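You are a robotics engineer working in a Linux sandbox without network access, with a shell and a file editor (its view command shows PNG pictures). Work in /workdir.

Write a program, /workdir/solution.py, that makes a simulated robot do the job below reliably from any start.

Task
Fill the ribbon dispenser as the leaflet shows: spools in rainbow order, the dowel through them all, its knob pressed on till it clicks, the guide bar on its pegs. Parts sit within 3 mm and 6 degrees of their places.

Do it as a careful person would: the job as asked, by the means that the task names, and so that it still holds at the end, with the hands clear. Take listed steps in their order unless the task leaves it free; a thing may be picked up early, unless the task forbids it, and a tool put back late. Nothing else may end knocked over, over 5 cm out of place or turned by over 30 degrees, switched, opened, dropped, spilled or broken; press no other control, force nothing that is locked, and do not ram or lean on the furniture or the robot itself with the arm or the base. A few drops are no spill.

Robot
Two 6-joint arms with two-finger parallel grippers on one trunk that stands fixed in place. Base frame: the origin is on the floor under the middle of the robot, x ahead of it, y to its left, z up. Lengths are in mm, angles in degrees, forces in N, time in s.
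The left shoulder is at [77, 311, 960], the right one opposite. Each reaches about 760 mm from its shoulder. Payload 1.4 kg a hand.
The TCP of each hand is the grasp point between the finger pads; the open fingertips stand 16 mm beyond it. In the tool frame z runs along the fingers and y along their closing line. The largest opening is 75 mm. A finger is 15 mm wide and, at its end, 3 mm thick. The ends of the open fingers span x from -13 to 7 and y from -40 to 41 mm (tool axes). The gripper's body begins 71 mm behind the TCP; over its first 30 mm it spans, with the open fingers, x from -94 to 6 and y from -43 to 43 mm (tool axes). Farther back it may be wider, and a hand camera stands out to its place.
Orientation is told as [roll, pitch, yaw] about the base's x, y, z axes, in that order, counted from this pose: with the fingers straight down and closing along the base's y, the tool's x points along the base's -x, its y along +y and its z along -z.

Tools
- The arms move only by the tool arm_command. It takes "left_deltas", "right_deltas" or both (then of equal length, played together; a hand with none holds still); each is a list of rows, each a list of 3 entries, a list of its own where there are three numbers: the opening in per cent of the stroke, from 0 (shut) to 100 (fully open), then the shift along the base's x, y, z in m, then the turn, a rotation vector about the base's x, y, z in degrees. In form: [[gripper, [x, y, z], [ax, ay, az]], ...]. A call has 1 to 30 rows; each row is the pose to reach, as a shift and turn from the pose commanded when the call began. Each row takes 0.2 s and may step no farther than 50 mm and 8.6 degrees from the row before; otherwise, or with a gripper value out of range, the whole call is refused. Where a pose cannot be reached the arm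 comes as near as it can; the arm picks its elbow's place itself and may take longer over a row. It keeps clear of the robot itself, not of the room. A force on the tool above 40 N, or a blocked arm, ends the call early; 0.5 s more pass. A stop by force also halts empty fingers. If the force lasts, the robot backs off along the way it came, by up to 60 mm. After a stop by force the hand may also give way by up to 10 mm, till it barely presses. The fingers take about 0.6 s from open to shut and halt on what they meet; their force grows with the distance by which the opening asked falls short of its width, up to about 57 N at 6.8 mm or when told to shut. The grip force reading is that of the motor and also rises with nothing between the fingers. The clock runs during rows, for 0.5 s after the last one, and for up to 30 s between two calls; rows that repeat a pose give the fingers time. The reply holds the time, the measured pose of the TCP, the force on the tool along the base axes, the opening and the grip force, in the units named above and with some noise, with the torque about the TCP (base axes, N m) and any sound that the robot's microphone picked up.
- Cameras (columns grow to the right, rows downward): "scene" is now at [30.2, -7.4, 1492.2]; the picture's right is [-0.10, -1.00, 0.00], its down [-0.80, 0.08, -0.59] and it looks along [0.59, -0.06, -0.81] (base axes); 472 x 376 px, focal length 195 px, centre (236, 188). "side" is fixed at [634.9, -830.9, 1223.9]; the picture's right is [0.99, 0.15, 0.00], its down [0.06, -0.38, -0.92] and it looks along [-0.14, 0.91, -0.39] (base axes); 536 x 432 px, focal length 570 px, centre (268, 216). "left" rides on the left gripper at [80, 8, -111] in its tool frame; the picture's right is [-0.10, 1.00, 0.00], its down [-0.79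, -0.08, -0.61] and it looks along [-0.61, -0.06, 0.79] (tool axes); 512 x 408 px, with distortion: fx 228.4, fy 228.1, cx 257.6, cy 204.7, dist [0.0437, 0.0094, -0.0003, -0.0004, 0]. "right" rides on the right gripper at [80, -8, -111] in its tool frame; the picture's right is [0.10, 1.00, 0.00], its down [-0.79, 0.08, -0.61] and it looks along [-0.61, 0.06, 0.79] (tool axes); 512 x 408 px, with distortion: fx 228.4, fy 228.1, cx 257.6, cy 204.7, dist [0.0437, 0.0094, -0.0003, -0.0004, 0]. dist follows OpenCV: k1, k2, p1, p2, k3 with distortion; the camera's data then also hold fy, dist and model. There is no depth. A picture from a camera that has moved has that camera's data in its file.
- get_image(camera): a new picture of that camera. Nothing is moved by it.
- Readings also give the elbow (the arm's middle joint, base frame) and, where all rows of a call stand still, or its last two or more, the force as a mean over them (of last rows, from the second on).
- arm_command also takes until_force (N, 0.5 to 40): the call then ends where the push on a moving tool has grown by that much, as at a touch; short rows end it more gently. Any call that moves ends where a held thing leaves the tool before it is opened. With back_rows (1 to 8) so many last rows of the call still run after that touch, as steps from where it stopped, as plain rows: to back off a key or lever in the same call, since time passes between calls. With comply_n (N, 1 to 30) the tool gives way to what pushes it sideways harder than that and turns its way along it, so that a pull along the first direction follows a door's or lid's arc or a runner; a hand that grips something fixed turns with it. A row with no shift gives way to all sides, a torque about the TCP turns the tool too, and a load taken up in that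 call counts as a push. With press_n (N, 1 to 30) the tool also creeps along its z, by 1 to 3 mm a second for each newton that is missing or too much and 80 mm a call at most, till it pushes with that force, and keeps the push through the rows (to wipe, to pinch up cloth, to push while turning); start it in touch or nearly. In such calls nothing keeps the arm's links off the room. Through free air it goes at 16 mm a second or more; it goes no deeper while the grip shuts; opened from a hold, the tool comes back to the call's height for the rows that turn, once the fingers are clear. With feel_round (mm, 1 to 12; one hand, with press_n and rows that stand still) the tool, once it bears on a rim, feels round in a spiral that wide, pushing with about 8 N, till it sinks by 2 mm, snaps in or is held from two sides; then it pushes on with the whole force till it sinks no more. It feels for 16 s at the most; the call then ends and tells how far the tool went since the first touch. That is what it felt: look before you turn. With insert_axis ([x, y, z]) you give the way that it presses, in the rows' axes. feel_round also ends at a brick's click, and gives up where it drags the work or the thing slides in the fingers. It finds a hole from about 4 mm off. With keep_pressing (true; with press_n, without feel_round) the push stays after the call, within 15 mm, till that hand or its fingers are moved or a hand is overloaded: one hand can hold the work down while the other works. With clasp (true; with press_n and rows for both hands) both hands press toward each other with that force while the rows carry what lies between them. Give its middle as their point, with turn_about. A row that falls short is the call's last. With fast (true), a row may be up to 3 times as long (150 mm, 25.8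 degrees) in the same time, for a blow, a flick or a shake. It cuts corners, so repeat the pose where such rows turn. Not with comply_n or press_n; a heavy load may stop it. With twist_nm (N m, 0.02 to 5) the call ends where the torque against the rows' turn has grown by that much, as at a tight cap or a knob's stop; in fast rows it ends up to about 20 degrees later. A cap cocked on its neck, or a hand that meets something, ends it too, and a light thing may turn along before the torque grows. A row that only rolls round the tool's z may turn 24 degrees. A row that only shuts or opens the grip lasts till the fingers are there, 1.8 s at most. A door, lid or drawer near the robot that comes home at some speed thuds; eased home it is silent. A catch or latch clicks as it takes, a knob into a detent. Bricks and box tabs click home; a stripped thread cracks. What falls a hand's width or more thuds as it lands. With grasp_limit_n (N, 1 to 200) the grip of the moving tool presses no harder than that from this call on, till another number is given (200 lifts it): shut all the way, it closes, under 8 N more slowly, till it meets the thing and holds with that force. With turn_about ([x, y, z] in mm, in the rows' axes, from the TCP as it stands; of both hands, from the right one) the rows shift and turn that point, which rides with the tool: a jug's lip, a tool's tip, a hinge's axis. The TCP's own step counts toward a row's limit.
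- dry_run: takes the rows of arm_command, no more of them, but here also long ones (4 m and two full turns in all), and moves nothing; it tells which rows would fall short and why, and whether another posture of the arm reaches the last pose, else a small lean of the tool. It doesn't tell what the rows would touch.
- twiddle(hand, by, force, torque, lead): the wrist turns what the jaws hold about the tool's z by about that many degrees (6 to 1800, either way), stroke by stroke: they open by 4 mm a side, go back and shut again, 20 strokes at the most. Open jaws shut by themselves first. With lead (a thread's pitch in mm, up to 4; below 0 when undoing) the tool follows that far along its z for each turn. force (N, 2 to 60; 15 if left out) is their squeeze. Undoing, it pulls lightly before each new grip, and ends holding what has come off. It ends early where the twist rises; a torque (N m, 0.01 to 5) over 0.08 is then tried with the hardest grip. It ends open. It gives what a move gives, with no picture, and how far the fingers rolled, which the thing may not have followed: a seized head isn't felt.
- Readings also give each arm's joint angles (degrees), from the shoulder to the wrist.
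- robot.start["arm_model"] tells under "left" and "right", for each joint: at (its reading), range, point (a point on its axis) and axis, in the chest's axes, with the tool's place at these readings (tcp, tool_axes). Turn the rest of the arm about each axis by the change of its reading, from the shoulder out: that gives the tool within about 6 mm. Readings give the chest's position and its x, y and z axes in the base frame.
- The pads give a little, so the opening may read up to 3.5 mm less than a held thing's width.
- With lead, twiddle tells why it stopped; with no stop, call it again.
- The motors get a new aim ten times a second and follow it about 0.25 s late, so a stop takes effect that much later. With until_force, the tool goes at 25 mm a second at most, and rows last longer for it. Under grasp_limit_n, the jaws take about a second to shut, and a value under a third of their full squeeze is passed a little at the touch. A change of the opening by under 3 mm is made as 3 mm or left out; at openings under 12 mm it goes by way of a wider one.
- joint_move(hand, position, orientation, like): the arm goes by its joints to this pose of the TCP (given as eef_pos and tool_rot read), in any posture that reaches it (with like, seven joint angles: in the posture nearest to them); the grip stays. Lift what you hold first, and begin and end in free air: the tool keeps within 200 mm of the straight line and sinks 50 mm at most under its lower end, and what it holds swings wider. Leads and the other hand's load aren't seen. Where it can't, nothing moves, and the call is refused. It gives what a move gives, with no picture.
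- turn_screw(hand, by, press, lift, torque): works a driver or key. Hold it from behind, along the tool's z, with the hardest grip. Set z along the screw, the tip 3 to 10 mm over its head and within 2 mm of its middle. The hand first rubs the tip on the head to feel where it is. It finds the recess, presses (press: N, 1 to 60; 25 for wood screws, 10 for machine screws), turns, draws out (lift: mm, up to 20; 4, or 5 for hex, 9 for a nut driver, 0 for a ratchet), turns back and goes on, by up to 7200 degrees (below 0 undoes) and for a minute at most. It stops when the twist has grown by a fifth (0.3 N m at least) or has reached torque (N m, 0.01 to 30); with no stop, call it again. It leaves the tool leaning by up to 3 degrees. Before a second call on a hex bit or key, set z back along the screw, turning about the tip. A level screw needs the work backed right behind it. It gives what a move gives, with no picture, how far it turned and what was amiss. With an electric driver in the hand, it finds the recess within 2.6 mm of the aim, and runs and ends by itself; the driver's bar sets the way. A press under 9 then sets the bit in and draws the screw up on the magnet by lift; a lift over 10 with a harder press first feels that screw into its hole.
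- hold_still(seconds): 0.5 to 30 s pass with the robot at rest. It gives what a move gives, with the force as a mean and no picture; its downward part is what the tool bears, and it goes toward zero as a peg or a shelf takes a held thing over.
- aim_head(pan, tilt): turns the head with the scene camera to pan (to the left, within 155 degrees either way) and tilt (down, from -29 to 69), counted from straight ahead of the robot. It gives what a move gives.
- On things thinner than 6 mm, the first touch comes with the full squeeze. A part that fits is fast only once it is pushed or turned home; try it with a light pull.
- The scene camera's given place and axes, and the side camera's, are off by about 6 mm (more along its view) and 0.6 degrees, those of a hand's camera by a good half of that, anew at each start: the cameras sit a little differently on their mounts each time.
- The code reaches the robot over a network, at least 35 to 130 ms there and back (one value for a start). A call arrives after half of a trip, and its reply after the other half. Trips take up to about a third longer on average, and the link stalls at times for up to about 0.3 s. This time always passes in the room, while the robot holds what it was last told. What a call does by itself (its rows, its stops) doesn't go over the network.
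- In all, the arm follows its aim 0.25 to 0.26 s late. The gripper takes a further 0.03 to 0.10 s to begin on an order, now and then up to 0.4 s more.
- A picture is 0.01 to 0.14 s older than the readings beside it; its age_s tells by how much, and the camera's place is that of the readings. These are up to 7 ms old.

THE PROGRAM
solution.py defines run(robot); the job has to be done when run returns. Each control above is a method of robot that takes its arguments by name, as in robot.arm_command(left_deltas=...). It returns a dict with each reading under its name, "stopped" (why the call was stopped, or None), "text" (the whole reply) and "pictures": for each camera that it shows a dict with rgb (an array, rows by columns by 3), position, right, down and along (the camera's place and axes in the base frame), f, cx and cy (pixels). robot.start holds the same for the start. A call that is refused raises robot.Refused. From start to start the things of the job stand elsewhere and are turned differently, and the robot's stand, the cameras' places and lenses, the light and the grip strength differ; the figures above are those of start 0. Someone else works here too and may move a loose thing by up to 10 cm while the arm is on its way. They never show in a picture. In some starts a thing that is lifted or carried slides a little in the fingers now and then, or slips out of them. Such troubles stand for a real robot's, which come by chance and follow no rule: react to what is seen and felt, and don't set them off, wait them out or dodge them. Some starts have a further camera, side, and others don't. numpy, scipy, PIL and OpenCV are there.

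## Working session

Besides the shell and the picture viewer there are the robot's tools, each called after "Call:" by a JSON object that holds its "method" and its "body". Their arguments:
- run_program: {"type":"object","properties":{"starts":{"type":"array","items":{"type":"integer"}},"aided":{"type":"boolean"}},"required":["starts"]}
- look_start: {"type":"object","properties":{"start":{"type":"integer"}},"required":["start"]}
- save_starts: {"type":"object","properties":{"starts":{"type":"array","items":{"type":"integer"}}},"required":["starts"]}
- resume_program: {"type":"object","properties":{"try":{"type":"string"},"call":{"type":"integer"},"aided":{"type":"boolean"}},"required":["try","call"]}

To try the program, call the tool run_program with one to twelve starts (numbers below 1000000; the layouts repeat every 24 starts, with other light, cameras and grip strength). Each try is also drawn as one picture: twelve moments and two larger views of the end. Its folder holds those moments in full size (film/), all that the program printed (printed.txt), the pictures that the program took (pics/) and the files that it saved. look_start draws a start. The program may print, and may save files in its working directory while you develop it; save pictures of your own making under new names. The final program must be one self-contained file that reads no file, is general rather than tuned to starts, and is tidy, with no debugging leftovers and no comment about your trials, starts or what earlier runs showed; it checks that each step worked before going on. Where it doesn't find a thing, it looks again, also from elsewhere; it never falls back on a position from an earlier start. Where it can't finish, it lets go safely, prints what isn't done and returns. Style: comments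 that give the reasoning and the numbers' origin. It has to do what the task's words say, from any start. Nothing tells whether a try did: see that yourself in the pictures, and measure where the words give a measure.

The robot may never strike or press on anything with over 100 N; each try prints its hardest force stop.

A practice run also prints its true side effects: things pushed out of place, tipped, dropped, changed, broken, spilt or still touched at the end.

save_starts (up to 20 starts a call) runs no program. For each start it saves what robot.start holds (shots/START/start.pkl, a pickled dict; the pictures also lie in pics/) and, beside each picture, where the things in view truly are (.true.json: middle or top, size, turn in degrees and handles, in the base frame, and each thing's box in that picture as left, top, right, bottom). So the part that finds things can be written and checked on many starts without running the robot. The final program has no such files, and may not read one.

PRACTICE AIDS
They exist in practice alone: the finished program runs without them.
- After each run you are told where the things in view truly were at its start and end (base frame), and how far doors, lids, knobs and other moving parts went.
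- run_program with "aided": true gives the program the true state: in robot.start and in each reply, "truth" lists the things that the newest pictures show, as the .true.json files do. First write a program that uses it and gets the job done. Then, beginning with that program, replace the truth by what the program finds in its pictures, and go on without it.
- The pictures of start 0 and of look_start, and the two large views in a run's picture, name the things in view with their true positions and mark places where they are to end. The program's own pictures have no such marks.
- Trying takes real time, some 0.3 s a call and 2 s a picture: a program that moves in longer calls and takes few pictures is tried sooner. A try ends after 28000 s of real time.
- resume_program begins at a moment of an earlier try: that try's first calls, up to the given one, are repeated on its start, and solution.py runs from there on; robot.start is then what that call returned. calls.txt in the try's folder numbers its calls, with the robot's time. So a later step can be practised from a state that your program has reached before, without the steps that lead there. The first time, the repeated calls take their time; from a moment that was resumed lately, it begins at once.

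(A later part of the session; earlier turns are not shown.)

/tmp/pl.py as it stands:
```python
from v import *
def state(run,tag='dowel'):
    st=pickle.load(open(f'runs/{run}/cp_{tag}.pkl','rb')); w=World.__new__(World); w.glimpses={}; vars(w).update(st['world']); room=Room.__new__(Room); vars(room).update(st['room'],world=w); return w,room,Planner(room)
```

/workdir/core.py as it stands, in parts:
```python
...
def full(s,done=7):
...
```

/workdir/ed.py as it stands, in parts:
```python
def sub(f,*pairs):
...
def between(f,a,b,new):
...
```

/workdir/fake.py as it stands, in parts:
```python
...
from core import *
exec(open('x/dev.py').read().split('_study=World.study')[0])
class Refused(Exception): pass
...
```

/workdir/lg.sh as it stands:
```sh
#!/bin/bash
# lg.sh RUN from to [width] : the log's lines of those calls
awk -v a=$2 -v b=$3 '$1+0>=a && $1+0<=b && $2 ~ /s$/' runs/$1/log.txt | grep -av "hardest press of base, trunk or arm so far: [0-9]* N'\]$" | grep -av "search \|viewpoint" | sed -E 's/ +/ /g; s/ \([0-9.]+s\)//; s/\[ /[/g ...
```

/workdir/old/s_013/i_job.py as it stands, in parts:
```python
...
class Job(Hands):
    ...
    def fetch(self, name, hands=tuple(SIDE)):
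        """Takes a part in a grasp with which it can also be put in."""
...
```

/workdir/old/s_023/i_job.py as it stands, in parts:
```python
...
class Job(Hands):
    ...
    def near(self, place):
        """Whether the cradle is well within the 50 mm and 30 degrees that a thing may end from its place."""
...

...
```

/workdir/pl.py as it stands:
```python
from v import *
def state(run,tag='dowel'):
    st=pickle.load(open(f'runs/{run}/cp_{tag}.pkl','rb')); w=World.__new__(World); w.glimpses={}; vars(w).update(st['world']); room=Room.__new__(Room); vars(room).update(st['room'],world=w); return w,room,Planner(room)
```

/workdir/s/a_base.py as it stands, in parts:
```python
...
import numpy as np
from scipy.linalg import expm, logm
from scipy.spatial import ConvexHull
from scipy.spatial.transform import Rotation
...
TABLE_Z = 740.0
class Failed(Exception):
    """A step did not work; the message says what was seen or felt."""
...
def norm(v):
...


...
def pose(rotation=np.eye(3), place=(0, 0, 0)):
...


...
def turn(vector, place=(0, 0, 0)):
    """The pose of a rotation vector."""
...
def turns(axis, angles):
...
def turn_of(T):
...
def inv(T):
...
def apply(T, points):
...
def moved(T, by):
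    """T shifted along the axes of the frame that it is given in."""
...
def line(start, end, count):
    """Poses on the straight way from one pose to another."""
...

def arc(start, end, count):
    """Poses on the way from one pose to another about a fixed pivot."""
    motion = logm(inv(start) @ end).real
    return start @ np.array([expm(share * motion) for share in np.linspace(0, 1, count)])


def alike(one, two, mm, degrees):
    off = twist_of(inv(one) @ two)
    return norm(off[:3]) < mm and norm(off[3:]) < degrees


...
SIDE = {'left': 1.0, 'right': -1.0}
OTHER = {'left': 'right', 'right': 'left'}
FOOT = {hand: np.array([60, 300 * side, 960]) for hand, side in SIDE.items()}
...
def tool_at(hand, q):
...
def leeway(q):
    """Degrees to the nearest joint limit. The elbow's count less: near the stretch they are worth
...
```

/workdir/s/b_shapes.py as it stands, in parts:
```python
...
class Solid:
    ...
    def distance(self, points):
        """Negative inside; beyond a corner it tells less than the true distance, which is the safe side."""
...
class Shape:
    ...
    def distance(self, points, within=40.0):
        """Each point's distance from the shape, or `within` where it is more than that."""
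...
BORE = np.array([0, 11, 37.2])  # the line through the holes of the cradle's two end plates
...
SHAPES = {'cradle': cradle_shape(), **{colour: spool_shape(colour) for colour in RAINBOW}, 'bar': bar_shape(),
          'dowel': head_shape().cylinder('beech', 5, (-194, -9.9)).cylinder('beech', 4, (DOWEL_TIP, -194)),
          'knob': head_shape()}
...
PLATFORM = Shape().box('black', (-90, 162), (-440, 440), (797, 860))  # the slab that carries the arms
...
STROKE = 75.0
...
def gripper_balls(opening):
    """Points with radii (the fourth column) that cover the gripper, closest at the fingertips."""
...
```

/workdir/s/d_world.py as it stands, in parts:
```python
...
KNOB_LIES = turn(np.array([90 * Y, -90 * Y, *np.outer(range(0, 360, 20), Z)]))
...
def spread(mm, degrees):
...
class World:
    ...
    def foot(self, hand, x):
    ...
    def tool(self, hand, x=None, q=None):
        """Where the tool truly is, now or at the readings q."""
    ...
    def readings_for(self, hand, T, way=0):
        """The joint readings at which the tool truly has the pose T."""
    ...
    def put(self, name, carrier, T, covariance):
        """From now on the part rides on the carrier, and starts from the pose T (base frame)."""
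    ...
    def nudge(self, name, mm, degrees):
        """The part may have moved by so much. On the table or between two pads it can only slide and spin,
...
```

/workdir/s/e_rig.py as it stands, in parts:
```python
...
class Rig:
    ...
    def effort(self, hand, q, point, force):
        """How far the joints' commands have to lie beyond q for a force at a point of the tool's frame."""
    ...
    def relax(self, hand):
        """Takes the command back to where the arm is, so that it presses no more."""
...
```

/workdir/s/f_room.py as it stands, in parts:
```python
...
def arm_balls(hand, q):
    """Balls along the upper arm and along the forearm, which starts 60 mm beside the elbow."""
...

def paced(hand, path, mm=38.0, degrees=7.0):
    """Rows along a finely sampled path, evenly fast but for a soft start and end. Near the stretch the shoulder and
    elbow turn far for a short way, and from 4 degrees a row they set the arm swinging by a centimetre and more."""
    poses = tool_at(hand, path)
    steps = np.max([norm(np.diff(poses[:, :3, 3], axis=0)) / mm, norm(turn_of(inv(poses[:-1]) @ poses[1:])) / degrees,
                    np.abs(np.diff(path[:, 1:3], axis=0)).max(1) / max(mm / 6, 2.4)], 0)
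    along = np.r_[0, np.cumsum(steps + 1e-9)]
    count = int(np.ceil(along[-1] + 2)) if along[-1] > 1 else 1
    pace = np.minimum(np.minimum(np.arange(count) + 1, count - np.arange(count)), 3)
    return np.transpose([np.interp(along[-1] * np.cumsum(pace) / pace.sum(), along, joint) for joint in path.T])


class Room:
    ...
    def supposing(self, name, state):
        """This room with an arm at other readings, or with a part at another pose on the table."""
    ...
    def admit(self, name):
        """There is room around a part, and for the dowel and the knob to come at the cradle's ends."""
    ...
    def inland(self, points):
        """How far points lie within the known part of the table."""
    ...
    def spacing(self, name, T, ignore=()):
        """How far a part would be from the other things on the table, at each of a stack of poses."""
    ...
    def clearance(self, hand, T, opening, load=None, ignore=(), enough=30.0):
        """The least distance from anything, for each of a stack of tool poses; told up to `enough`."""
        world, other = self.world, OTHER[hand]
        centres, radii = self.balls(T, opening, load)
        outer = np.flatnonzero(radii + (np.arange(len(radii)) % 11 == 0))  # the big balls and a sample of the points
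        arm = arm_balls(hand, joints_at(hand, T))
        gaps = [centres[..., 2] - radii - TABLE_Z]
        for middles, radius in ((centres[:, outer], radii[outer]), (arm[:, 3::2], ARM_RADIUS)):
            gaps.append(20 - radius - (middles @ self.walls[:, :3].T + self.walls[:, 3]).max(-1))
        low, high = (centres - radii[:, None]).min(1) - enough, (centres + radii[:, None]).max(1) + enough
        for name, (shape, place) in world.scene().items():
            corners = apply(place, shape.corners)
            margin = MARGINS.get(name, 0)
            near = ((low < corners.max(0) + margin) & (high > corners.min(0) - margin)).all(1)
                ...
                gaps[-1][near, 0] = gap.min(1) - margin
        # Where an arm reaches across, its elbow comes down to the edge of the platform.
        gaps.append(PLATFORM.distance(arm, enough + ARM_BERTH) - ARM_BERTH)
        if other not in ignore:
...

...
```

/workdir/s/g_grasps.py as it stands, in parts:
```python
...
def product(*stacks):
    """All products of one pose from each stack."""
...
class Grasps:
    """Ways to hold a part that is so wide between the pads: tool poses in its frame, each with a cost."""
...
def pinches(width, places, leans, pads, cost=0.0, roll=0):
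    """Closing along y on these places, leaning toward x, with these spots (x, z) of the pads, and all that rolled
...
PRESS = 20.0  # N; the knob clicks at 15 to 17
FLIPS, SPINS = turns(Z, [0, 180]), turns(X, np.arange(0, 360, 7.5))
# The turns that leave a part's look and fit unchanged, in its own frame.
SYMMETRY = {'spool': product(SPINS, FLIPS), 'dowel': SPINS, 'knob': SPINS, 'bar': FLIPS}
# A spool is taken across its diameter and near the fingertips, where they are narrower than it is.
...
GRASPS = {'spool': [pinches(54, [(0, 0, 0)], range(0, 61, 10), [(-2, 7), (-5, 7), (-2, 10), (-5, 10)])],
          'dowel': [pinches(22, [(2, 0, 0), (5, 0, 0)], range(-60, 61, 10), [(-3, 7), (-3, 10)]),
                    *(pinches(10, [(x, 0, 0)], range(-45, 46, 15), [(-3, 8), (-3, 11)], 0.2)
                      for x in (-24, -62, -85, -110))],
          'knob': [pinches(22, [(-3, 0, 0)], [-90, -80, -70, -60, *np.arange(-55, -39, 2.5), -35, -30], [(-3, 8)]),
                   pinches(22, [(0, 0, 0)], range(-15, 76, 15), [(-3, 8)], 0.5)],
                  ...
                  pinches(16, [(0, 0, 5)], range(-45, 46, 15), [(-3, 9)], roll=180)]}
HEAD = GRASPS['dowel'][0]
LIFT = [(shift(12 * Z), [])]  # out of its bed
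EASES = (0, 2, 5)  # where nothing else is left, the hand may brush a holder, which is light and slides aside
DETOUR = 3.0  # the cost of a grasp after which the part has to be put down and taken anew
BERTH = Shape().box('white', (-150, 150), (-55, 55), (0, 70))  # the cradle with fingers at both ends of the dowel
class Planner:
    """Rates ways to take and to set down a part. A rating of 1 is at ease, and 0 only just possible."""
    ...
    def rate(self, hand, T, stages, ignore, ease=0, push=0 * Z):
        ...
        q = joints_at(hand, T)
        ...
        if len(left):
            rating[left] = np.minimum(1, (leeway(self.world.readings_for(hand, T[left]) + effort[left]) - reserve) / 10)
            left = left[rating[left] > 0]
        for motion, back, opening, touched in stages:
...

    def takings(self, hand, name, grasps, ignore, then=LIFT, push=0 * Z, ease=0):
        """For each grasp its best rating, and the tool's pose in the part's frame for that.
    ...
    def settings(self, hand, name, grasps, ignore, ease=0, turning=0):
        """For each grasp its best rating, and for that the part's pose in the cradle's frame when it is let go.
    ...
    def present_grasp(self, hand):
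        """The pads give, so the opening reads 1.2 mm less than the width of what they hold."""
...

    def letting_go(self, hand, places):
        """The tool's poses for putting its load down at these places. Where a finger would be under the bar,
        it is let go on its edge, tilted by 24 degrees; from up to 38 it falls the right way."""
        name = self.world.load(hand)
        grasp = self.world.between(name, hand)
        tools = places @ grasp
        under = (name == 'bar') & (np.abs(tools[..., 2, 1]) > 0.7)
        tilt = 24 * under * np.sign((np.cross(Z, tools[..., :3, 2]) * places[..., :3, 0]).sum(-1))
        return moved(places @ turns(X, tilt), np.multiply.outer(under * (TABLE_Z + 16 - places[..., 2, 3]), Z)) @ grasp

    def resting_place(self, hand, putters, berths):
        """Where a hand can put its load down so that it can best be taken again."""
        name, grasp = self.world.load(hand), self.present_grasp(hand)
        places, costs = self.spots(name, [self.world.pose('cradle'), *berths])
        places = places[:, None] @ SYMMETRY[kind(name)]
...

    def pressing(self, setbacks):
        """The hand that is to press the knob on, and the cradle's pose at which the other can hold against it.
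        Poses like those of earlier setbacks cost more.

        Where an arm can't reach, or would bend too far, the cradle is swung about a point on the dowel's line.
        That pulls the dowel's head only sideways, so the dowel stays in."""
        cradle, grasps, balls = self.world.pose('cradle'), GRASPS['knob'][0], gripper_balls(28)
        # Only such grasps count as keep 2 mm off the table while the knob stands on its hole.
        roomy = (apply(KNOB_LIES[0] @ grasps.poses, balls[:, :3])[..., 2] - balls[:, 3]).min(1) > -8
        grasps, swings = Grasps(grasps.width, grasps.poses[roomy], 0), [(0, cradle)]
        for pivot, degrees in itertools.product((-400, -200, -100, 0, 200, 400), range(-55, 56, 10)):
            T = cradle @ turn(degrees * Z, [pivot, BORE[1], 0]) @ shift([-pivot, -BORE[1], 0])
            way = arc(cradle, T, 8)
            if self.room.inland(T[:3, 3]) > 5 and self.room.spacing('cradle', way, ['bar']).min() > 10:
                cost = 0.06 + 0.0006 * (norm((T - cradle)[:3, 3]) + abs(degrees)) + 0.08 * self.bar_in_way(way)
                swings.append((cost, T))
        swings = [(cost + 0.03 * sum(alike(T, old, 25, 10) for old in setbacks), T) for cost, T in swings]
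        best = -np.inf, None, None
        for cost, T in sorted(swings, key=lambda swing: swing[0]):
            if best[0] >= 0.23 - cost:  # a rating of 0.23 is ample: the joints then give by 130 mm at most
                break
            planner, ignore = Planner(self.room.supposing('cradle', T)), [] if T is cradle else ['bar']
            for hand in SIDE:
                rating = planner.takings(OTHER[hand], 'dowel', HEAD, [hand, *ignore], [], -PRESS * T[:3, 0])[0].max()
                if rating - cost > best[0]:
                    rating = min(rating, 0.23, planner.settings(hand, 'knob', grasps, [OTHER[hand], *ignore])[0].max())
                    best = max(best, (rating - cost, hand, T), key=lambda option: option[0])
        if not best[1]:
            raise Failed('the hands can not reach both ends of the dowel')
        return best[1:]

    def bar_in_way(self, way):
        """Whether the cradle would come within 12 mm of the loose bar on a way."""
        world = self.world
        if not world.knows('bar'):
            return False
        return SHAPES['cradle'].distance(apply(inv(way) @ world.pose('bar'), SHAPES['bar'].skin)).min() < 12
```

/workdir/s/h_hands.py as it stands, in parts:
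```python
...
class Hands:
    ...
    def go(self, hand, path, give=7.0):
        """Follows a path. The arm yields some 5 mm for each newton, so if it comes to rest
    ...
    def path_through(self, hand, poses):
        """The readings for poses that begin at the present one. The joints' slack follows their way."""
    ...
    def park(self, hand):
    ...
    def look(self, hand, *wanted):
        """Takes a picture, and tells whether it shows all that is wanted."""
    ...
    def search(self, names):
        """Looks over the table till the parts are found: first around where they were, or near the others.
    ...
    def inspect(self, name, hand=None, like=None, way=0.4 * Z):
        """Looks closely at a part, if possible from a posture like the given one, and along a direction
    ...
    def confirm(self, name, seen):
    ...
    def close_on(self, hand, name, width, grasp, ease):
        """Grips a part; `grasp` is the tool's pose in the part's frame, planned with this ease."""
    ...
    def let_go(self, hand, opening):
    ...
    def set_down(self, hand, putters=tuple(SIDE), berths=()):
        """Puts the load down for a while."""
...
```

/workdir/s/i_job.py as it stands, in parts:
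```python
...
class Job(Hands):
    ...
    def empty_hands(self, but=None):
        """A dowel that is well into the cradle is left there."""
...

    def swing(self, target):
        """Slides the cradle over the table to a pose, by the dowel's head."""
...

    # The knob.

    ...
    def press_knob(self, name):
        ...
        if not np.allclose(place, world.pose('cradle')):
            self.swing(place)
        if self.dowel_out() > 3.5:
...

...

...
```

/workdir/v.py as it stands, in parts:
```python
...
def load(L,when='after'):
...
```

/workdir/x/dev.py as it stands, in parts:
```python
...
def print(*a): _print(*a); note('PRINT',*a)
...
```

```bash
cd /workdir; export OMP_NUM_THREADS=1; cat > /tmp/q.py <<'E'
from v import *
import re
ev=[];ok=[]
for d in sorted(glob.glob('runs/02[0124]_start*/')):
    log={n:r for n,f,kw,r in pickle.load(open(d+'log.pkl','rb'))}
    for m in pickle.load(open(d+'moves.pkl','rb')):
        h=m['hand']; n=m['n']; r=log[n]; t=log.get(n-1,r)['text']; bad="robot's body" in t and t.count(h+' hand out of reach')
        if 'out of reach' in t and not bad: continue
        q=m['path']
        if bad: q=q[int(re.search(r'arm can: row (\d+)',t).group(1))-1][None]
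        g=gripper_balls(round(r[h+'_opening'])); c=apply(tool_at(h,q),g[:,:3]); dg=PLATFORM.distance(c,300)-g[:,3]; da=PLATFORM.distance(arm_balls(h,q),300)
        i=np.unravel_index(dg.argmin(),dg.shape); foot=norm((c-FOOT[h])[...,:2])-g[:,3]; foot=np.where(c[...,2]<1020,foot,999)
        (ev if bad else ok).append((round(dg.min()),round(da.min()),int(da.min(0).argmin()),round(foot.min()),d[5:-1],n,h[0],g[i[1]].round(0).tolist(),c[i].round(0).tolist()))
print(*ev,sep='\n'); 
for k in (0,1,3): print(); print(*sorted(ok,key=lambda e:e[k])[:7],sep='\n')
E
python3 - < /tmp/q.py | sed 's/\.0//g'; ./lg.sh 024_start119 74 100 140 | grep -av "park\|approach"
```

```text
(47, 178, 0, 83, '020_start59', 18, 'l', [-7, -40, 16, 0], [155, 289, 907])
(-14, 81, 6, 540, '024_start112', 292, 'r', [86, 0, -122, 28], [176, 299, 860])
(-14, 79, 6, 540, '024_start112', 294, 'r', [86, 0, -122, 28], [176, 304, 858])
(-13, 79, 6, 543, '024_start112', 296, 'r', [86, 0, -122, 28], [177, 309, 859])
(3, 98, 8, 170, '024_start119', 81, 'l', [6, -58, -46, 0], [152, 443, 841])
(6, 98, 8, 172, '024_start119', 92, 'l', [-13, 56, -46, 0], [152, 446, 841])

(-7, 79, 8, 160, '021_start64', 339, 'l', [-80, 30, -80, 16], [169, 449, 814])
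(2, 82, 8, 174, '021_start74', 270, 'l', [-80, 30, -80, 16], [180, 455, 797])
(2, 60, 8, 173, '024_start113', 246, 'l', [-44, 0, -115, 40], [204, 480, 848])
(3, 86, 8, 177, '020_start71', 72, 'l', [-52, 52, -46, 0], [165, 442, 847])
(4, 108, 8, 178, '020_start71', 70, 'l', [-52, 52, -46, 0], [166, 443, 851])
(4, 87, 8, 168, '021_start64', 78, 'l', [-13, -52, -46, 0], [159, 444, 837])
(4, 110, 8, 176, '024_start119', 29, 'l', [-52, -54, -46, 0], [162, 444, 853])

(2, 60, 8, 173, '024_start113', 246, 'l', [-44, 0, -115, 40], [204, 480, 848])
(11, 65, 8, 192, '024_start113', 242, 'l', [-44, 0, -115, 40], [213, 489, 868])
(8, 70, 8, 180, '021_start89', 263, 'l', [-92, 42, -100, 5], [175, 453, 804])
(15, 72, 8, 124, '021_start84', 172, 'l', [86, 0, -122, 28], [205, 254, 797])
(19, 72, 8, 204, '021_start89', 259, 'l', [-44, 0, -115, 40], [221, 499, 876])
(16, 73, 8, 126, '021_start84', 170, 'l', [86, 0, -122, 28], [206, 252, 798])
(17, 75, 8, 131, '021_start84', 175, 'l', [86, 0, -122, 28], [207, 237, 812])

(23, 180, 0, 63, '020_start6', 326, 'l', [6, 32, -3, 0], [185, 409, 879])
(41, 176, 0, 65, '020_start12', 386, 'l', [6, 22, 8, 0], [203, 379, 901])
(25, 148, 8, 66, '020_start6', 325, 'l', [6, 33, -10, 0], [187, 423, 881])
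(44, 116, 8, 78, '020_start12', 387, 'l', [6, 34, -32, 0], [206, 382, 901])
(32, 167, 8, 78, '020_start6', 316, 'l', [6, -52, -32, 0], [194, 376, 892])
(40, 160, 8, 82, '022_start106', 249, 'l', [-92, -42, -58, 5], [162, 325, 905])
(42, 116, 8, 83, '020_start12', 170, 'l', [86, 0, -122, 28], [158, 381, 930])
 75 188s look#24 l ('green',) cra 0.78/226, bar 0.56/137, dow 0.82/40
 75 188s fetch blue
 75 188s close_on left blue 54 0
 77 198s look#25 l ('blue',) cra 0.83/54, bar 0.74/31, kno 1.00/31
 78 201s slide l err [-0.8 -0.4 0.1] 0.4° F [-0.4 -0.4 0.7]
 79 201s look#26 l ('blue',) cra 0.71/28, kno 1.00/30
 81 204s let_go left 75.0
 82 205s set_grip l 75.0 -> 74.8
 83 207s PRINT blue: the left hand was stopped (row 2 (row 2: the arm would meet the robot's body; short by 8.0 mm and 0.0 degrees))
 83 207s fetch blue
 83 207s close_on left blue 54 0
 83 207s inspect blue left
 86 223s look#27 l ('blue',) kno 1.00/18
 88 226s look#28 l ('blue',) kno 1.00/23
 89 229s slide l err [0.7 -1.8 -0.5] 0.5° F [-0.4 0.2 0. ]
 90 229s look#29 l ('blue',) kno 1.00/12
 92 232s let_go left 70
 93 233s set_grip l 70 -> 69.9
 94 235s PRINT blue: the left hand was stopped (row 2 (row 2: the arm would meet the robot's body; short by 10.0 mm and 0.0 degrees))
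 96 243s fetch blue
 96 243s close_on left blue 54 0
 96 243s inspect blue left
100 255s look#30 l ('blue',) kno 1.00/15
```

```bash
cd /workdir; export OMP_NUM_THREADS=1; cat > /tmp/q.py <<'E'
from ed import *
sub('s/f_room.py',
 ('''def paced(hand, path''','''def platform_gap(hand, q, opening):
    """The robot refuses rows that bring a gripper within some 6 mm of the platform, going by the readings."""
    balls = gripper_balls(opening)
    return (PLATFORM.distance(apply(tool_at(hand, q), balls[:, :3]), 90) - balls[:, 3]).min(-1) - 6


def paced(hand, path'''),
 ('''        # Where an arm reaches across, its elbow comes down to the edge of the platform.
''','''        near = (PLATFORM.distance(centres[:, outer], 90) - radii[outer]).min(1) < 45
        if near.any():
            gaps.append(np.full((len(T), 1), enough))
            gaps[-1][near, 0] = platform_gap(hand, world.readings_for(hand, T[near]), opening)
        # Where an arm reaches across, its elbow comes down to the edge of the platform.
'''))
sub('s/g_grasps.py',
 ("""'knob': SPINS, 'bar': FLIPS}""","""'knob': SPINS, 'bar': FLIPS,
            'cradle': np.eye(4)[None]}"""),
 ('''HEAD = GRASPS['dowel'][0]
''','''HEAD = GRASPS['dowel'][0]
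# The cradle is taken across an end plate, which is 3 mm wider on either side than the spool next to it.
PLATES = pinches(60, [BORE + [x, 0, -3] for x in (-87, 87)], range(-45, 46, 15), [(-3, 8)])
'''),
 ('''            rating[left] = np.minimum(1, (leeway(self.world.readings_for(hand, T[left]) + effort[left]) - reserve) / 10)
''','''            commands = self.world.readings_for(hand, T[left]) + effort[left]
            rating[left] = np.minimum(1, (leeway(commands) - reserve) / 10)
            if push.any():
                rating[left] = np.minimum(rating[left], (platform_gap(hand, commands, 22) + 6) / 5)
'''))
between('s/g_grasps.py','    def letting_go(','    def resting_place(','''    def letting_go(self, hand, places):
        """The tool's poses for putting its load down at these places. Where a finger would be under the bar,
        it is let go on its edge, tilted by 24 degrees; from up to 38 it falls the right way.
        Where a fingertip would touch the table first, the part is let go up to 7 mm early."""
        name, balls = self.world.load(hand), gripper_balls(self.present_grasp(hand).width + 5)
        grasp = self.world.between(name, hand)
        tools = places @ grasp
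        under = (name == 'bar') & (np.abs(tools[..., 2, 1]) > 0.7)
        tilt = 24 * under * np.sign((np.cross(Z, tools[..., :3, 2]) * places[..., :3, 0]).sum(-1))
        tools = moved(places @ turns(X, tilt), np.multiply.outer(under * (TABLE_Z + 16 - places[..., 2, 3]), Z)) @ grasp
        lowest = (tools[..., 2, :3] @ balls[:, :3].T - balls[:, 3]).min(-1) + tools[..., 2, 3]
        return moved(tools, np.multiply.outer(np.clip(TABLE_Z + 1 - lowest, 0, 7), Z))

''')
between('s/g_grasps.py','    def pressing(','    def bar_in_way(','''    def pressing(self, setbacks):
        """The hand that is to press the knob on, and the cradle's pose at which the other can hold against it.
        Where an arm can't reach, or would bend too far, the cradle is to be slid elsewhere.
        Poses like those of earlier setbacks cost more."""
        room, cradle, grasps, balls = self.room, self.world.pose('cradle'), GRASPS['knob'][0], gripper_balls(28)
        # Only such grasps count as keep 2 mm off the table while the knob stands on its hole.
        roomy = (apply(KNOB_LIES[0] @ grasps.poses, balls[:, :3])[..., 2] - balls[:, 3]).min(1) > -8
        grasps, places = Grasps(grasps.width, grasps.poses[roomy], 0), [(0, cradle)]
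        for x, y, degrees in itertools.product(range(-35, 141, 35), range(-140, 71, 35), range(-50, 31, 10)):
            T = cradle @ turn(degrees * Z, [x, y, 0])
            if room.inland(T[:3, 3]) > 5 and room.spacing('cradle', T[None], ['bar'])[0] > 10:
                knob = SHAPES['cradle'].distance(apply(inv(T), self.world.pose('knob')[None, :3, 3]), 100)[0]
                cost = 0.06 + 0.0006 * (np.hypot(x, y) + abs(degrees)) + max(50 - knob, 0) / 200
                places.append((cost + 0.08 * self.bar_in_way(line(cradle, T, 8)), T))
        places = [(cost + 0.03 * sum(alike(T, old, 25, 9) for old in setbacks), T) for cost, T in places]
        best = -np.inf, None, None
        for cost, T in sorted(places, key=lambda place: place[0]):
            if best[0] >= 0.23 - cost:  # a rating of 0.23 is ample: the joints then give by 130 mm at most
                break
            planner, ignore = Planner(room.supposing('cradle', T)), [] if T is cradle else ['bar']
            for hand in SIDE:
                rating = planner.takings(OTHER[hand], 'dowel', HEAD, [hand, *ignore], [], -PRESS * T[:3, 0])[0].max()
                if rating - cost > best[0]:
                    rating = min(rating, 0.23, planner.settings(hand, 'knob', grasps, [OTHER[hand], *ignore])[0].max())
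                if rating - cost > best[0] and (T is cradle or self.can_slide(T)):
                    best = rating - cost, hand, T
        if not best[1]:
            raise Failed('the hands can not reach both ends of the dowel')
        return best[1:]

    def sliding(self, target, ignore=(), ease=0):
        """The rating, hand and tool pose in the cradle's frame for sliding the cradle to a pose."""
        way, options = line(self.world.pose('cradle'), target, 3), []
        for hand in SIDE:
            then = [(T @ inv(way[0]), []) for T in way[1:]]
            ratings, poses = self.takings(hand, 'cradle', PLATES, [OTHER[hand], *ignore], then, ease=ease)
            options.append((ratings.max(), hand, poses[ratings.argmax()]))
        return max(options, key=lambda option: option[0])

    def can_slide(self, target):
        way = line(self.world.pose('cradle'), target, 8)
        return self.room.spacing('cradle', way, ['bar']).min() > 8 and self.sliding(target, ['bar'])[0] > 0

''')
between('s/i_job.py','    def swing(','    # The knob.','''    # The cradle.

    def slide_cradle(self, target):
        """Slides it over the table to a pose, by an end plate."""
        world = self.world
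        self.empty_hands()
        way = line(world.pose('cradle'), target, 8)
        if self.planner.bar_in_way(way):
            self.set_down(self.fetch('bar', SIDE), SIDE, way)
        for ease in EASES:
            rating, hand, grasp = self.planner.sliding(target, (), ease)
            if rating > -np.inf:
                break
        else:
            raise Failed('no grasp for the cradle')
        self.park(OTHER[hand])
        self.close_on(hand, 'cradle', PLATES.width, grasp, ease)
        world.nudge('cradle', 2, 1.5)
        self.look(hand, 'cradle')
        held = world.between('cradle', hand)
        try:
            # The joints trail by 7 mm under the drag; the hand then goes back to where the cradle has got to.
            path = self.path_through(hand, line(world.pose('cradle'), target, 20) @ held)
            self.go(hand, paced(hand, path, 8, 2.5), 30)
            self.rig.relax(hand)
        finally:
            T = world.tool(hand) @ inv(held)
            flat = turn(turn_of(T) * Z, [*T[:2, 3], TABLE_Z])
            world.put('cradle', 'table', flat, spread([3, 3, 0.05], [0.02, 0.02, 3]))
            self.room.admit('cradle')
            self.look(hand, 'cradle')
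            self.let_go(hand, STROKE)
        self.confirm('cradle', self.inspect('cradle'))

''')
s=open('s/i_job.py').read().replace('self.swing(','self.slide_cradle('); open('s/i_job.py','w').write(s)
between('s/a_base.py','def arc(','def alike(','')
sub('s/a_base.py','from scipy.linalg import expm, logm\n','')
s=open('x/dev.py').read().replace(' swing ',' slide_cradle '); open('x/dev.py','w').write(s)
E
python3 - < /tmp/q.py; grep -n "expm\|logm\|arc(" s/*.py; sed -n 60,100p s/a_base.py; cat > /tmp/q.py <<'E'
from pl import *
for d in sorted(glob.glob('runs/02[124]_start*/cp_dowel.pkl')):
    run=d.split('/')[1]; w,room,P=state(run); C=w.pose('cradle')
    if C[1,3]<250 and int(run.split('start')[1])%3: continue
    t=time.time()
    try: hand,T=P.pressing([])
    except Failed as e: print(run,e); continue
    dt=time.time()-t; p=Planner(room.supposing('cradle',T)); a=p.takings(OTHER[hand],'dowel',HEAD,[hand,'bar'],[],-PRESS*T[:3,0])[0].max(); b=p.settings(hand,'knob',GRASPS['knob'][0],[OTHER[hand],'bar'])[0].max()
    s=P.sliding(T,['bar'])
    print(run,int(run.split('start')[1])%24,C[:2,3].round(0),'%.0f'%turn_of(C)[2],hand,(inv(C)@T)[:2,3].round(0),'%.0f'%turn_of(inv(C)@T)[2],'head %.2f knob %.2f'%(a,b),'bar' if P.bar_in_way(line(C,T,8)) and T is not C else '','slide %.2f %s x=%.0f'%(s[0],s[1],s[2][0,3]),'%.0fs'%dt,flush=True)
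E
timeout 550 python3 - < /tmp/q.py
```

```text
def turns(axis, angles):
    return turn(np.multiply.outer(np.asarray(angles, float), axis))


def turn_of(T):
    vector = Rotation.from_matrix(T[..., :3, :3].reshape(-1, 3, 3)).as_rotvec(degrees=True)
    return vector.reshape(T.shape[:-2] + (3,))


def twist(six):
    """The pose of six numbers: a shift and a rotation vector."""
    return turn(six[..., 3:], six[..., :3])


def twist_of(T):
    return np.concatenate([T[..., :3, 3], turn_of(T)], -1)


def inv(T):
    back = np.swapaxes(T[..., :3, :3], -1, -2)
    return pose(back, -(back @ T[..., :3, 3:])[..., 0])


def apply(T, points):
    points = np.asarray(points, float)
    if points.ndim == 1:
        return T[..., :3, :3] @ points + T[..., :3, 3]
    return points @ np.swapaxes(T[..., :3, :3], -1, -2) + T[..., None, :3, 3]


def moved(T, by):
    """T shifted along the axes of the frame that it is given in."""
    return shift(by) @ T


def line(start, end, count):
    """Poses on the straight way from one pose to another."""
    return start @ twist(np.linspace(0, 1, count)[:, None] * twist_of(inv(start) @ end))


def alike(one, two, mm, degrees):
021_start55 7 [434. 357.] -56 left [0. 0.] -10 head 0.17 knob 0.40  slide 0.66 left x=-90 80s
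021_start64 16 [377. 394.] -23 left [   0. -105.] -30 head 0.24 knob 0.43 bar slide 0.66 left x=-90 129s
021_start72 0 [549.  53.] -108 left [0. 0.] 20 head 0.26 knob 0.43 bar slide 0.58 right x=95 9s
021_start74 2 [356. 351.] -32 left [0. 0.] -30 head 0.23 knob 0.42 bar slide 0.66 left x=-90 8s
021_start75 3 [536.  94.] -74 left [0. 0.] 0 head 0.25 knob 0.41 bar slide 0.66 left x=-90 6s
021_start84 12 [473.  89.] -75 left [0. 0.] -10 head 0.34 knob 0.42  slide 0.66 left x=-90 5s
021_start89 17 [410. 385.] -23 left [0. 0.] -40 head 0.16 knob 0.40 bar slide 0.66 left x=84 110s
021_start90 18 [414. 449.] -28 left [  70. -105.] -40 head 0.22 knob 0.42 bar slide 0.66 left x=-90 135s
022_start100 4 [420. 372.] -45 left [  0. -35.] -20 head 0.23 knob 0.42 bar slide 0.66 left x=-84 30s
```

```bash
cd /workdir; ls; wc -l s/*.py; ls runs old | tail -50
```

```text
armfit.py
ba.pkl
ba.py
ba2.pkl
build.py
cams.pkl
core.py
crop.py
dev.py
devmodels.py
ed.py
fake.py
find.py
kin0.py
kn.py
layouts.pkl
lg.sh
mkcp.py
mkfind.py
mont.py
old
pics
pl.py
plan.py
res.py
rp.py
runs
s
shots
solution.py
src
start0
t.py
t2.py
t3.py
tab.py
top.py
v.py
walls.pkl
x
   189 s/a_base.py
   247 s/b_shapes.py
   131 s/c_picture.py
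   539 s/d_world.py
   129 s/e_rig.py
   184 s/f_room.py
   240 s/g_grasps.py
   442 s/h_hands.py
   532 s/i_job.py
    13 s/z_run.py
  2646 total
019_start43
019_start45
019_start46
019_start47
020_start1
020_start12
020_start55
020_start57
020_start58
020_start59
020_start6
020_start64
020_start71
021_start55
021_start64
021_start72
021_start74
021_start75
021_start80
021_start84
021_start85
021_start86
021_start89
021_start90
021_start92
022_start100
022_start101
022_start102
022_start103
022_start104
022_start105
022_start106
022_start107
022_start108
022_start109
022_start110
022_start111
023_start103
024_start110
024_start112
024_start113
024_start114
024_start115
024_start116
024_start117
024_start118
024_start119
024_start120
024_start121
024_start122
```

```bash
cd /workdir; cat s/g_grasps.py
```

```text
# --------------------------------------------------------------------------------------- grasps

def product(*stacks):
    """All products of one pose from each stack."""
    stacks = [np.reshape(stack, (-1, 4, 4)) for stack in stacks]
    return functools.reduce(lambda a, b: (a[:, None] @ b).reshape(-1, 4, 4), stacks)


class Grasps:
    """Ways to hold a part that is so wide between the pads: tool poses in its frame, each with a cost."""

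    def __init__(self, width, poses, costs):
        self.width, self.poses, self.costs = width, poses, costs


def pinches(width, places, leans, pads, cost=0.0, roll=0):
    """Closing along y on these places, leaning toward x, with these spots (x, z) of the pads, and all that rolled
    about x. A grip near the fingertips costs, as it leaves less room for a slip."""
    fingers = FINGERS_DOWN @ shift([(-x, 0, -z) for x, z in pads])
    poses = product(turn(roll * X), shift(places), turns(Y, leans), FLIPS, fingers)
    return Grasps(width, poses, cost + np.resize([0.06 * max(z - 7, 0) for _, z in pads], len(poses)))


PRESS = 20.0  # N; the knob clicks at 15 to 17
FLIPS, SPINS = turns(Z, [0, 180]), turns(X, np.arange(0, 360, 7.5))
# The turns that leave a part's look and fit unchanged, in its own frame.
SYMMETRY = {'spool': product(SPINS, FLIPS), 'dowel': SPINS, 'knob': SPINS, 'bar': FLIPS,
            'cradle': np.eye(4)[None]}
# A spool is taken across its diameter and near the fingertips, where they are narrower than it is.
# The dowel is taken by its head or its shaft, and the knob best from behind. The bar's last two grasps
# are for when it has fallen on its side or on its top.
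GRASPS = {'spool': [pinches(54, [(0, 0, 0)], range(0, 61, 10), [(-2, 7), (-5, 7), (-2, 10), (-5, 10)])],
          'dowel': [pinches(22, [(2, 0, 0), (5, 0, 0)], range(-60, 61, 10), [(-3, 7), (-3, 10)]),
                    *(pinches(10, [(x, 0, 0)], range(-45, 46, 15), [(-3, 8), (-3, 11)], 0.2)
                      for x in (-24, -62, -85, -110))],
          'knob': [pinches(22, [(-3, 0, 0)], [-90, -80, -70, -60, *np.arange(-55, -39, 2.5), -35, -30], [(-3, 8)]),
                   pinches(22, [(0, 0, 0)], range(-15, 76, 15), [(-3, 8)], 0.5)],
          'bar': [pinches(16, [(x, 0, 3) for x in (0, 20, 40)], range(-50, 51, 5), [(-3, 9)]),
                  pinches(20, [(0, 0, 5)], range(-45, 46, 15), [(-3, 9)], roll=90),
                  pinches(16, [(0, 0, 5)], range(-45, 46, 15), [(-3, 9)], roll=180)]}
HEAD = GRASPS['dowel'][0]
# The cradle is taken across an end plate, which is 3 mm wider on either side than the spool next to it.
PLATES = pinches(60, [BORE + [x, 0, -3] for x in (-87, 87)], range(-45, 46, 15), [(-3, 8)])
LIFT = [(shift(12 * Z), [])]  # out of its bed
EASES = (0, 2, 5)  # where nothing else is left, the hand may brush a holder, which is light and slides aside
DETOUR = 3.0  # the cost of a grasp after which the part has to be put down and taken anew
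BERTH = Shape().box('white', (-150, 150), (-55, 55), (0, 70))  # the cradle with fingers at both ends of the dowel


class Planner:
    """Rates ways to take and to set down a part. A rating of 1 is at ease, and 0 only just possible."""

    def __init__(self, room):
        self.room, self.world = room, room.world

    def rate(self, hand, T, stages, ignore, ease=0, push=0 * Z):
        """T holds the candidates. A stage is a motion in the base frame, a way back along the fingers,
        the opening, and what may be touched. At T the hand may have to push with some force.
        `ease` gives up so many mm of room, and as many of the 2 degrees that the joints keep in hand."""
        shape, T = T.shape[:-2], T.reshape(-1, 4, 4)
        q = joints_at(hand, T)
        effort = torques(hand, links(hand, q), T[:, :3, 3], push) / STIFFNESS
        left = np.flatnonzero((T[:, 2, 2] < 0.3) & (leeway(q) > -8))
        rating, reserve = np.zeros(len(T)), max(2 - ease, 0)
        if len(left):
            commands = self.world.readings_for(hand, T[left]) + effort[left]
            rating[left] = np.minimum(1, (leeway(commands) - reserve) / 10)
            if push.any():
                rating[left] = np.minimum(rating[left], (platform_gap(hand, commands, 22) + 6) / 5)
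            left = left[rating[left] > 0]
        for motion, back, opening, touched in stages:
            if not len(left):
                break
            poses = motion @ T[left] @ shift(-back * Z)
            rating[left] = np.minimum(rating[left], (leeway(self.world.readings_for(hand, poses)) - reserve) / 10)
            poses, left = poses[rating[left] > 0], left[rating[left] > 0]
            if len(left):
                gap = self.room.clearance(hand, poses, min(opening, STROKE), None, (*touched, *ignore), 6.0)
                rating[left] = np.minimum(rating[left], (gap - 0.8 + ease) / 5)
                left = left[rating[left] > 0]
        # Of about equally easy poses, the one nearest to upright is best, or the one that a push bends least.
        cost = 0.03 * norm(effort) if push.any() else 0.3 * (1 + T[:, 2, 2])
        return np.where(rating > 0, np.sqrt(np.abs(rating)) - cost, -np.inf).reshape(shape)

    def takings(self, hand, name, grasps, ignore, then=LIFT, push=0 * Z, ease=0):
        """For each grasp its best rating, and the tool's pose in the part's frame for that.
        `then` holds the motions that follow, each with what else may be touched."""
        turned, width = SYMMETRY[kind(name)] @ grasps.poses[:, None], grasps.width
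        stages = [(np.eye(4), back, width + 6, []) for back in (0, 20, 50)]
        stages += [(motion, 0, width, [name, *touched]) for motion, touched in [(np.eye(4), []), *then]]
        ratings = self.rate(hand, self.world.pose(name) @ turned, stages, ignore, ease, push)
        return ratings.max(1), turned[np.arange(len(turned)), ratings.argmax(1)]

    @staticmethod
    def leaving(name, width, coming):
        """The stages of bringing a part by way of some offsets, and of letting it go."""
        return ([(np.eye(4), back, width + 5, [name]) for back in (0, 20, 45)] +
                [(shift(by), 0, width, [name]) for by in (0 * Z, *coming)])

    def settings(self, hand, name, grasps, ignore, ease=0, turning=0):
        """For each grasp its best rating, and for that the part's pose in the cradle's frame when it is let go.
        `turning` is the cost of each degree by which the hand would have to turn."""
        cradle, seats, costs = self.world.pose('cradle'), HOMES[name] @ SYMMETRY[kind(name)], 0
        if name in RAINBOW:  # where the lower finger would meet the cradle, a spool may be let go a little early
            seats, costs = product(shift(np.outer([1, 5, 9], Z)), seats), np.repeat([0, 0.15, 0.3], len(seats))
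        T = cradle @ seats @ grasps.poses[:, None]
        coming = [(-40, 0, 25), (-26, 0, 0)] if name == 'knob' else [(0, 0, 20), (0, 0, 60)]
        if name == 'dowel':
            short = self.shortfall(grasps)
            T, costs = moved(T, (short[:, None] * cradle[:3, 0])[:, None]), (0.3 * (short > 0) + short / 250)[:, None]
            coming = [(225 - short.min(), 0, up) for up in (40, 0)]
        stages = self.leaving(name, grasps.width, coming @ cradle[:3, :3].T)
        ratings = self.rate(hand, T, stages, ignore, ease, PRESS * cradle[:3, 0] * (name == 'knob')) - costs
        if turning:
            ratings -= turning * norm(turn_of(inv(self.world.tool(hand)) @ T))
        return ratings.max(1), seats[ratings.argmax(1)]

    @staticmethod
    def shortfall(grasps):
        """How far from home the dowel is when the fingers that hold it come within 4 mm of the end plate."""
        balls = gripper_balls(grasps.width)
        points = apply(grasps.poses, balls[:, :3])
        ahead = np.where(norm(points[..., 1:]) - balls[:, 3] < 34, balls[:, 3] - points[..., 0], -np.inf)
        return np.maximum(0, ahead.max(1) - 10 + 4)

    def present_grasp(self, hand):
        """The pads give, so the opening reads 1.2 mm less than the width of what they hold."""
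        return Grasps(round(self.world.opening[hand] + 1.2), self.world.between(self.world.load(hand), hand)[None], 0)

    def best_grasp(self, name, putters, ease=0):
        """The rating, hand, width and tool pose for taking a part that one of the putters is to put in."""
        options = []
        for hand, grasps in itertools.product(SIDE, GRASPS[kind(name)]):
            takings, poses = self.takings(hand, name, grasps, [OTHER[hand]], ease=ease)
            ratings = takings - DETOUR
            if hand in putters and takings.max() > -np.inf:
                ratings = np.maximum(ratings, np.minimum(takings, self.settings(hand, name, grasps, [OTHER[hand]])[0]))
            ratings = ratings - grasps.costs
            options.append((ratings.max(), hand, grasps.width, poses[ratings.argmax()]))
        return max(options, key=lambda option: option[0])

    def spots(self, name, berths):
        """Places where a part can lie for a while, with their costs: the empty beds, and the table between
        the parts. They keep off the cradle, also at the poses `berths` that it is going to take."""
        room, random, corners = self.room, self.world.random, SHAPES[name].corners
        beds = np.reshape([T for bed, T in self.world.beds.items() if kind(bed) == kind(name)], (-1, 4, 4))
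        places = [beds[room.spacing(name, beds, [bed + ' bed' for bed in BEDS]) > 8]]
        costs = [np.zeros(len(places[0]))]
        for lie, (rotation, *_) in list(enumerate(LIES[kind(name)]))[name in BEDS:]:
            rest = turn(rotation, (TABLE_Z - apply(turn(rotation), corners)[:, 2].min()) * Z)
            where = np.c_[random.uniform(room.ground.min(0), room.ground.max(0), (4000, 2)), np.zeros(4000)]
            T = turn(random.uniform(0, 360, (4000, 1)) * Z, where) @ rest
            T = T[room.inland(apply(T, corners)).min(1) > -15][:900 if name in ('bar', 'dowel') else 300]
            gaps = [8 + BERTH.distance(apply(inv(berth) @ T, SHAPES[name].skin[::4])).min(1) for berth in berths]
            gap = np.min([room.spacing(name, T), *gaps], 0)
            places.append(T[gap > 8])
            costs.append(0.1 + 0.2 * lie + np.maximum(30 - gap[gap > 8], 0) ** 2 / 900)
        return np.vstack(places), np.concatenate(costs)

    def letting_go(self, hand, places):
        """The tool's poses for putting its load down at these places. Where a finger would be under the bar,
        it is let go on its edge, tilted by 24 degrees; from up to 38 it falls the right way.
        Where a fingertip would touch the table first, the part is let go up to 7 mm early."""
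        name, balls = self.world.load(hand), gripper_balls(self.present_grasp(hand).width + 5)
        grasp = self.world.between(name, hand)
        tools = places @ grasp
        under = (name == 'bar') & (np.abs(tools[..., 2, 1]) > 0.7)
        tilt = 24 * under * np.sign((np.cross(Z, tools[..., :3, 2]) * places[..., :3, 0]).sum(-1))
        tools = moved(places @ turns(X, tilt), np.multiply.outer(under * (TABLE_Z + 16 - places[..., 2, 3]), Z)) @ grasp
        lowest = (tools[..., 2, :3] @ balls[:, :3].T - balls[:, 3]).min(-1) + tools[..., 2, 3]
        return moved(tools, np.multiply.outer(np.clip(TABLE_Z + 1 - lowest, 0, 7), Z))

    def resting_place(self, hand, putters, berths):
        """Where a hand can put its load down so that it can best be taken again."""
        name, grasp = self.world.load(hand), self.present_grasp(hand)
        places, costs = self.spots(name, [self.world.pose('cradle'), *berths])
        places = places[:, None] @ SYMMETRY[kind(name)]
        stages = self.leaving(name, grasp.width, [40 * Z])
        ratings = self.rate(hand, self.letting_go(hand, places), stages, [OTHER[hand]], 1)
        places, ratings = places[np.arange(len(places)), ratings.argmax(1)], np.minimum(ratings.max(1), 0.8)
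        best, value, order = None, -np.inf, np.argsort(costs - ratings + self.world.random.uniform(0, 0.15, len(costs)))
        for i in [*order[:6], *self.world.random.permutation(order[ratings[order] > -np.inf])[:14]]:
            if ratings[i] - costs[i] > value + 0.5:
                again = Planner(self.room.supposing(name, places[i])).best_grasp(name, putters)[0]
                worth = min(ratings[i], max(again, -2 * DETOUR)) - costs[i]
                if worth > value:
                    best, value = places[i], worth
        if best is None:
            raise Failed(f'no place to put the {name} down')
        return best

    def pressing(self, setbacks):
        """The hand that is to press the knob on, and the cradle's pose at which the other can hold against it.
        Where an arm can't reach, or would bend too far, the cradle is to be slid elsewhere.
        Poses like those of earlier setbacks cost more."""
        room, cradle, grasps, balls = self.room, self.world.pose('cradle'), GRASPS['knob'][0], gripper_balls(28)
        # Only such grasps count as keep 2 mm off the table while the knob stands on its hole.
        roomy = (apply(KNOB_LIES[0] @ grasps.poses, balls[:, :3])[..., 2] - balls[:, 3]).min(1) > -8
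        grasps, places = Grasps(grasps.width, grasps.poses[roomy], 0), [(0, cradle)]
        for x, y, degrees in itertools.product(range(-35, 141, 35), range(-140, 71, 35), range(-50, 31, 10)):
            T = cradle @ turn(degrees * Z, [x, y, 0])
            if room.inland(T[:3, 3]) > 5 and room.spacing('cradle', T[None], ['bar'])[0] > 10:
                knob = SHAPES['cradle'].distance(apply(inv(T), self.world.pose('knob')[None, :3, 3]), 100)[0]
                cost = 0.06 + 0.0006 * (np.hypot(x, y) + abs(degrees)) + max(50 - knob, 0) / 200
                places.append((cost + 0.08 * self.bar_in_way(line(cradle, T, 8)), T))
        places = [(cost + 0.03 * sum(alike(T, old, 25, 9) for old in setbacks), T) for cost, T in places]
        best = -np.inf, None, None
        for cost, T in sorted(places, key=lambda place: place[0]):
            if best[0] >= 0.23 - cost:  # a rating of 0.23 is ample: the joints then give by 130 mm at most
                break
            planner, ignore = Planner(room.supposing('cradle', T)), [] if T is cradle else ['bar']
            for hand in SIDE:
                rating = planner.takings(OTHER[hand], 'dowel', HEAD, [hand, *ignore], [], -PRESS * T[:3, 0])[0].max()
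                if rating - cost > best[0]:
                    rating = min(rating, 0.23, planner.settings(hand, 'knob', grasps, [OTHER[hand], *ignore])[0].max())
                if rating - cost > best[0] and (T is cradle or self.can_slide(T)):
                    best = rating - cost, hand, T
        if not best[1]:
            raise Failed('the hands can not reach both ends of the dowel')
        return best[1:]

    def sliding(self, target, ignore=(), ease=0):
        """The rating, hand and tool pose in the cradle's frame for sliding the cradle to a pose."""
        way, options = line(self.world.pose('cradle'), target, 3), []
        for hand in SIDE:
            then = [(T @ inv(way[0]), []) for T in way[1:]]
            ratings, poses = self.takings(hand, 'cradle', PLATES, [OTHER[hand], *ignore], then, ease=ease)
            options.append((ratings.max(), hand, poses[ratings.argmax()]))
        return max(options, key=lambda option: option[0])

    def can_slide(self, target):
        way = line(self.world.pose('cradle'), target, 8)
        return self.room.spacing('cradle', way, ['bar']).min() > 8 and self.sliding(target, ['bar'])[0] > 0

    def bar_in_way(self, way):
        """Whether the cradle would come within 12 mm of the loose bar on a way."""
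        world = self.world
        if not world.knows('bar'):
            return False
        return SHAPES['cradle'].distance(apply(inv(way) @ world.pose('bar'), SHAPES['bar'].skin)).min() < 12
```

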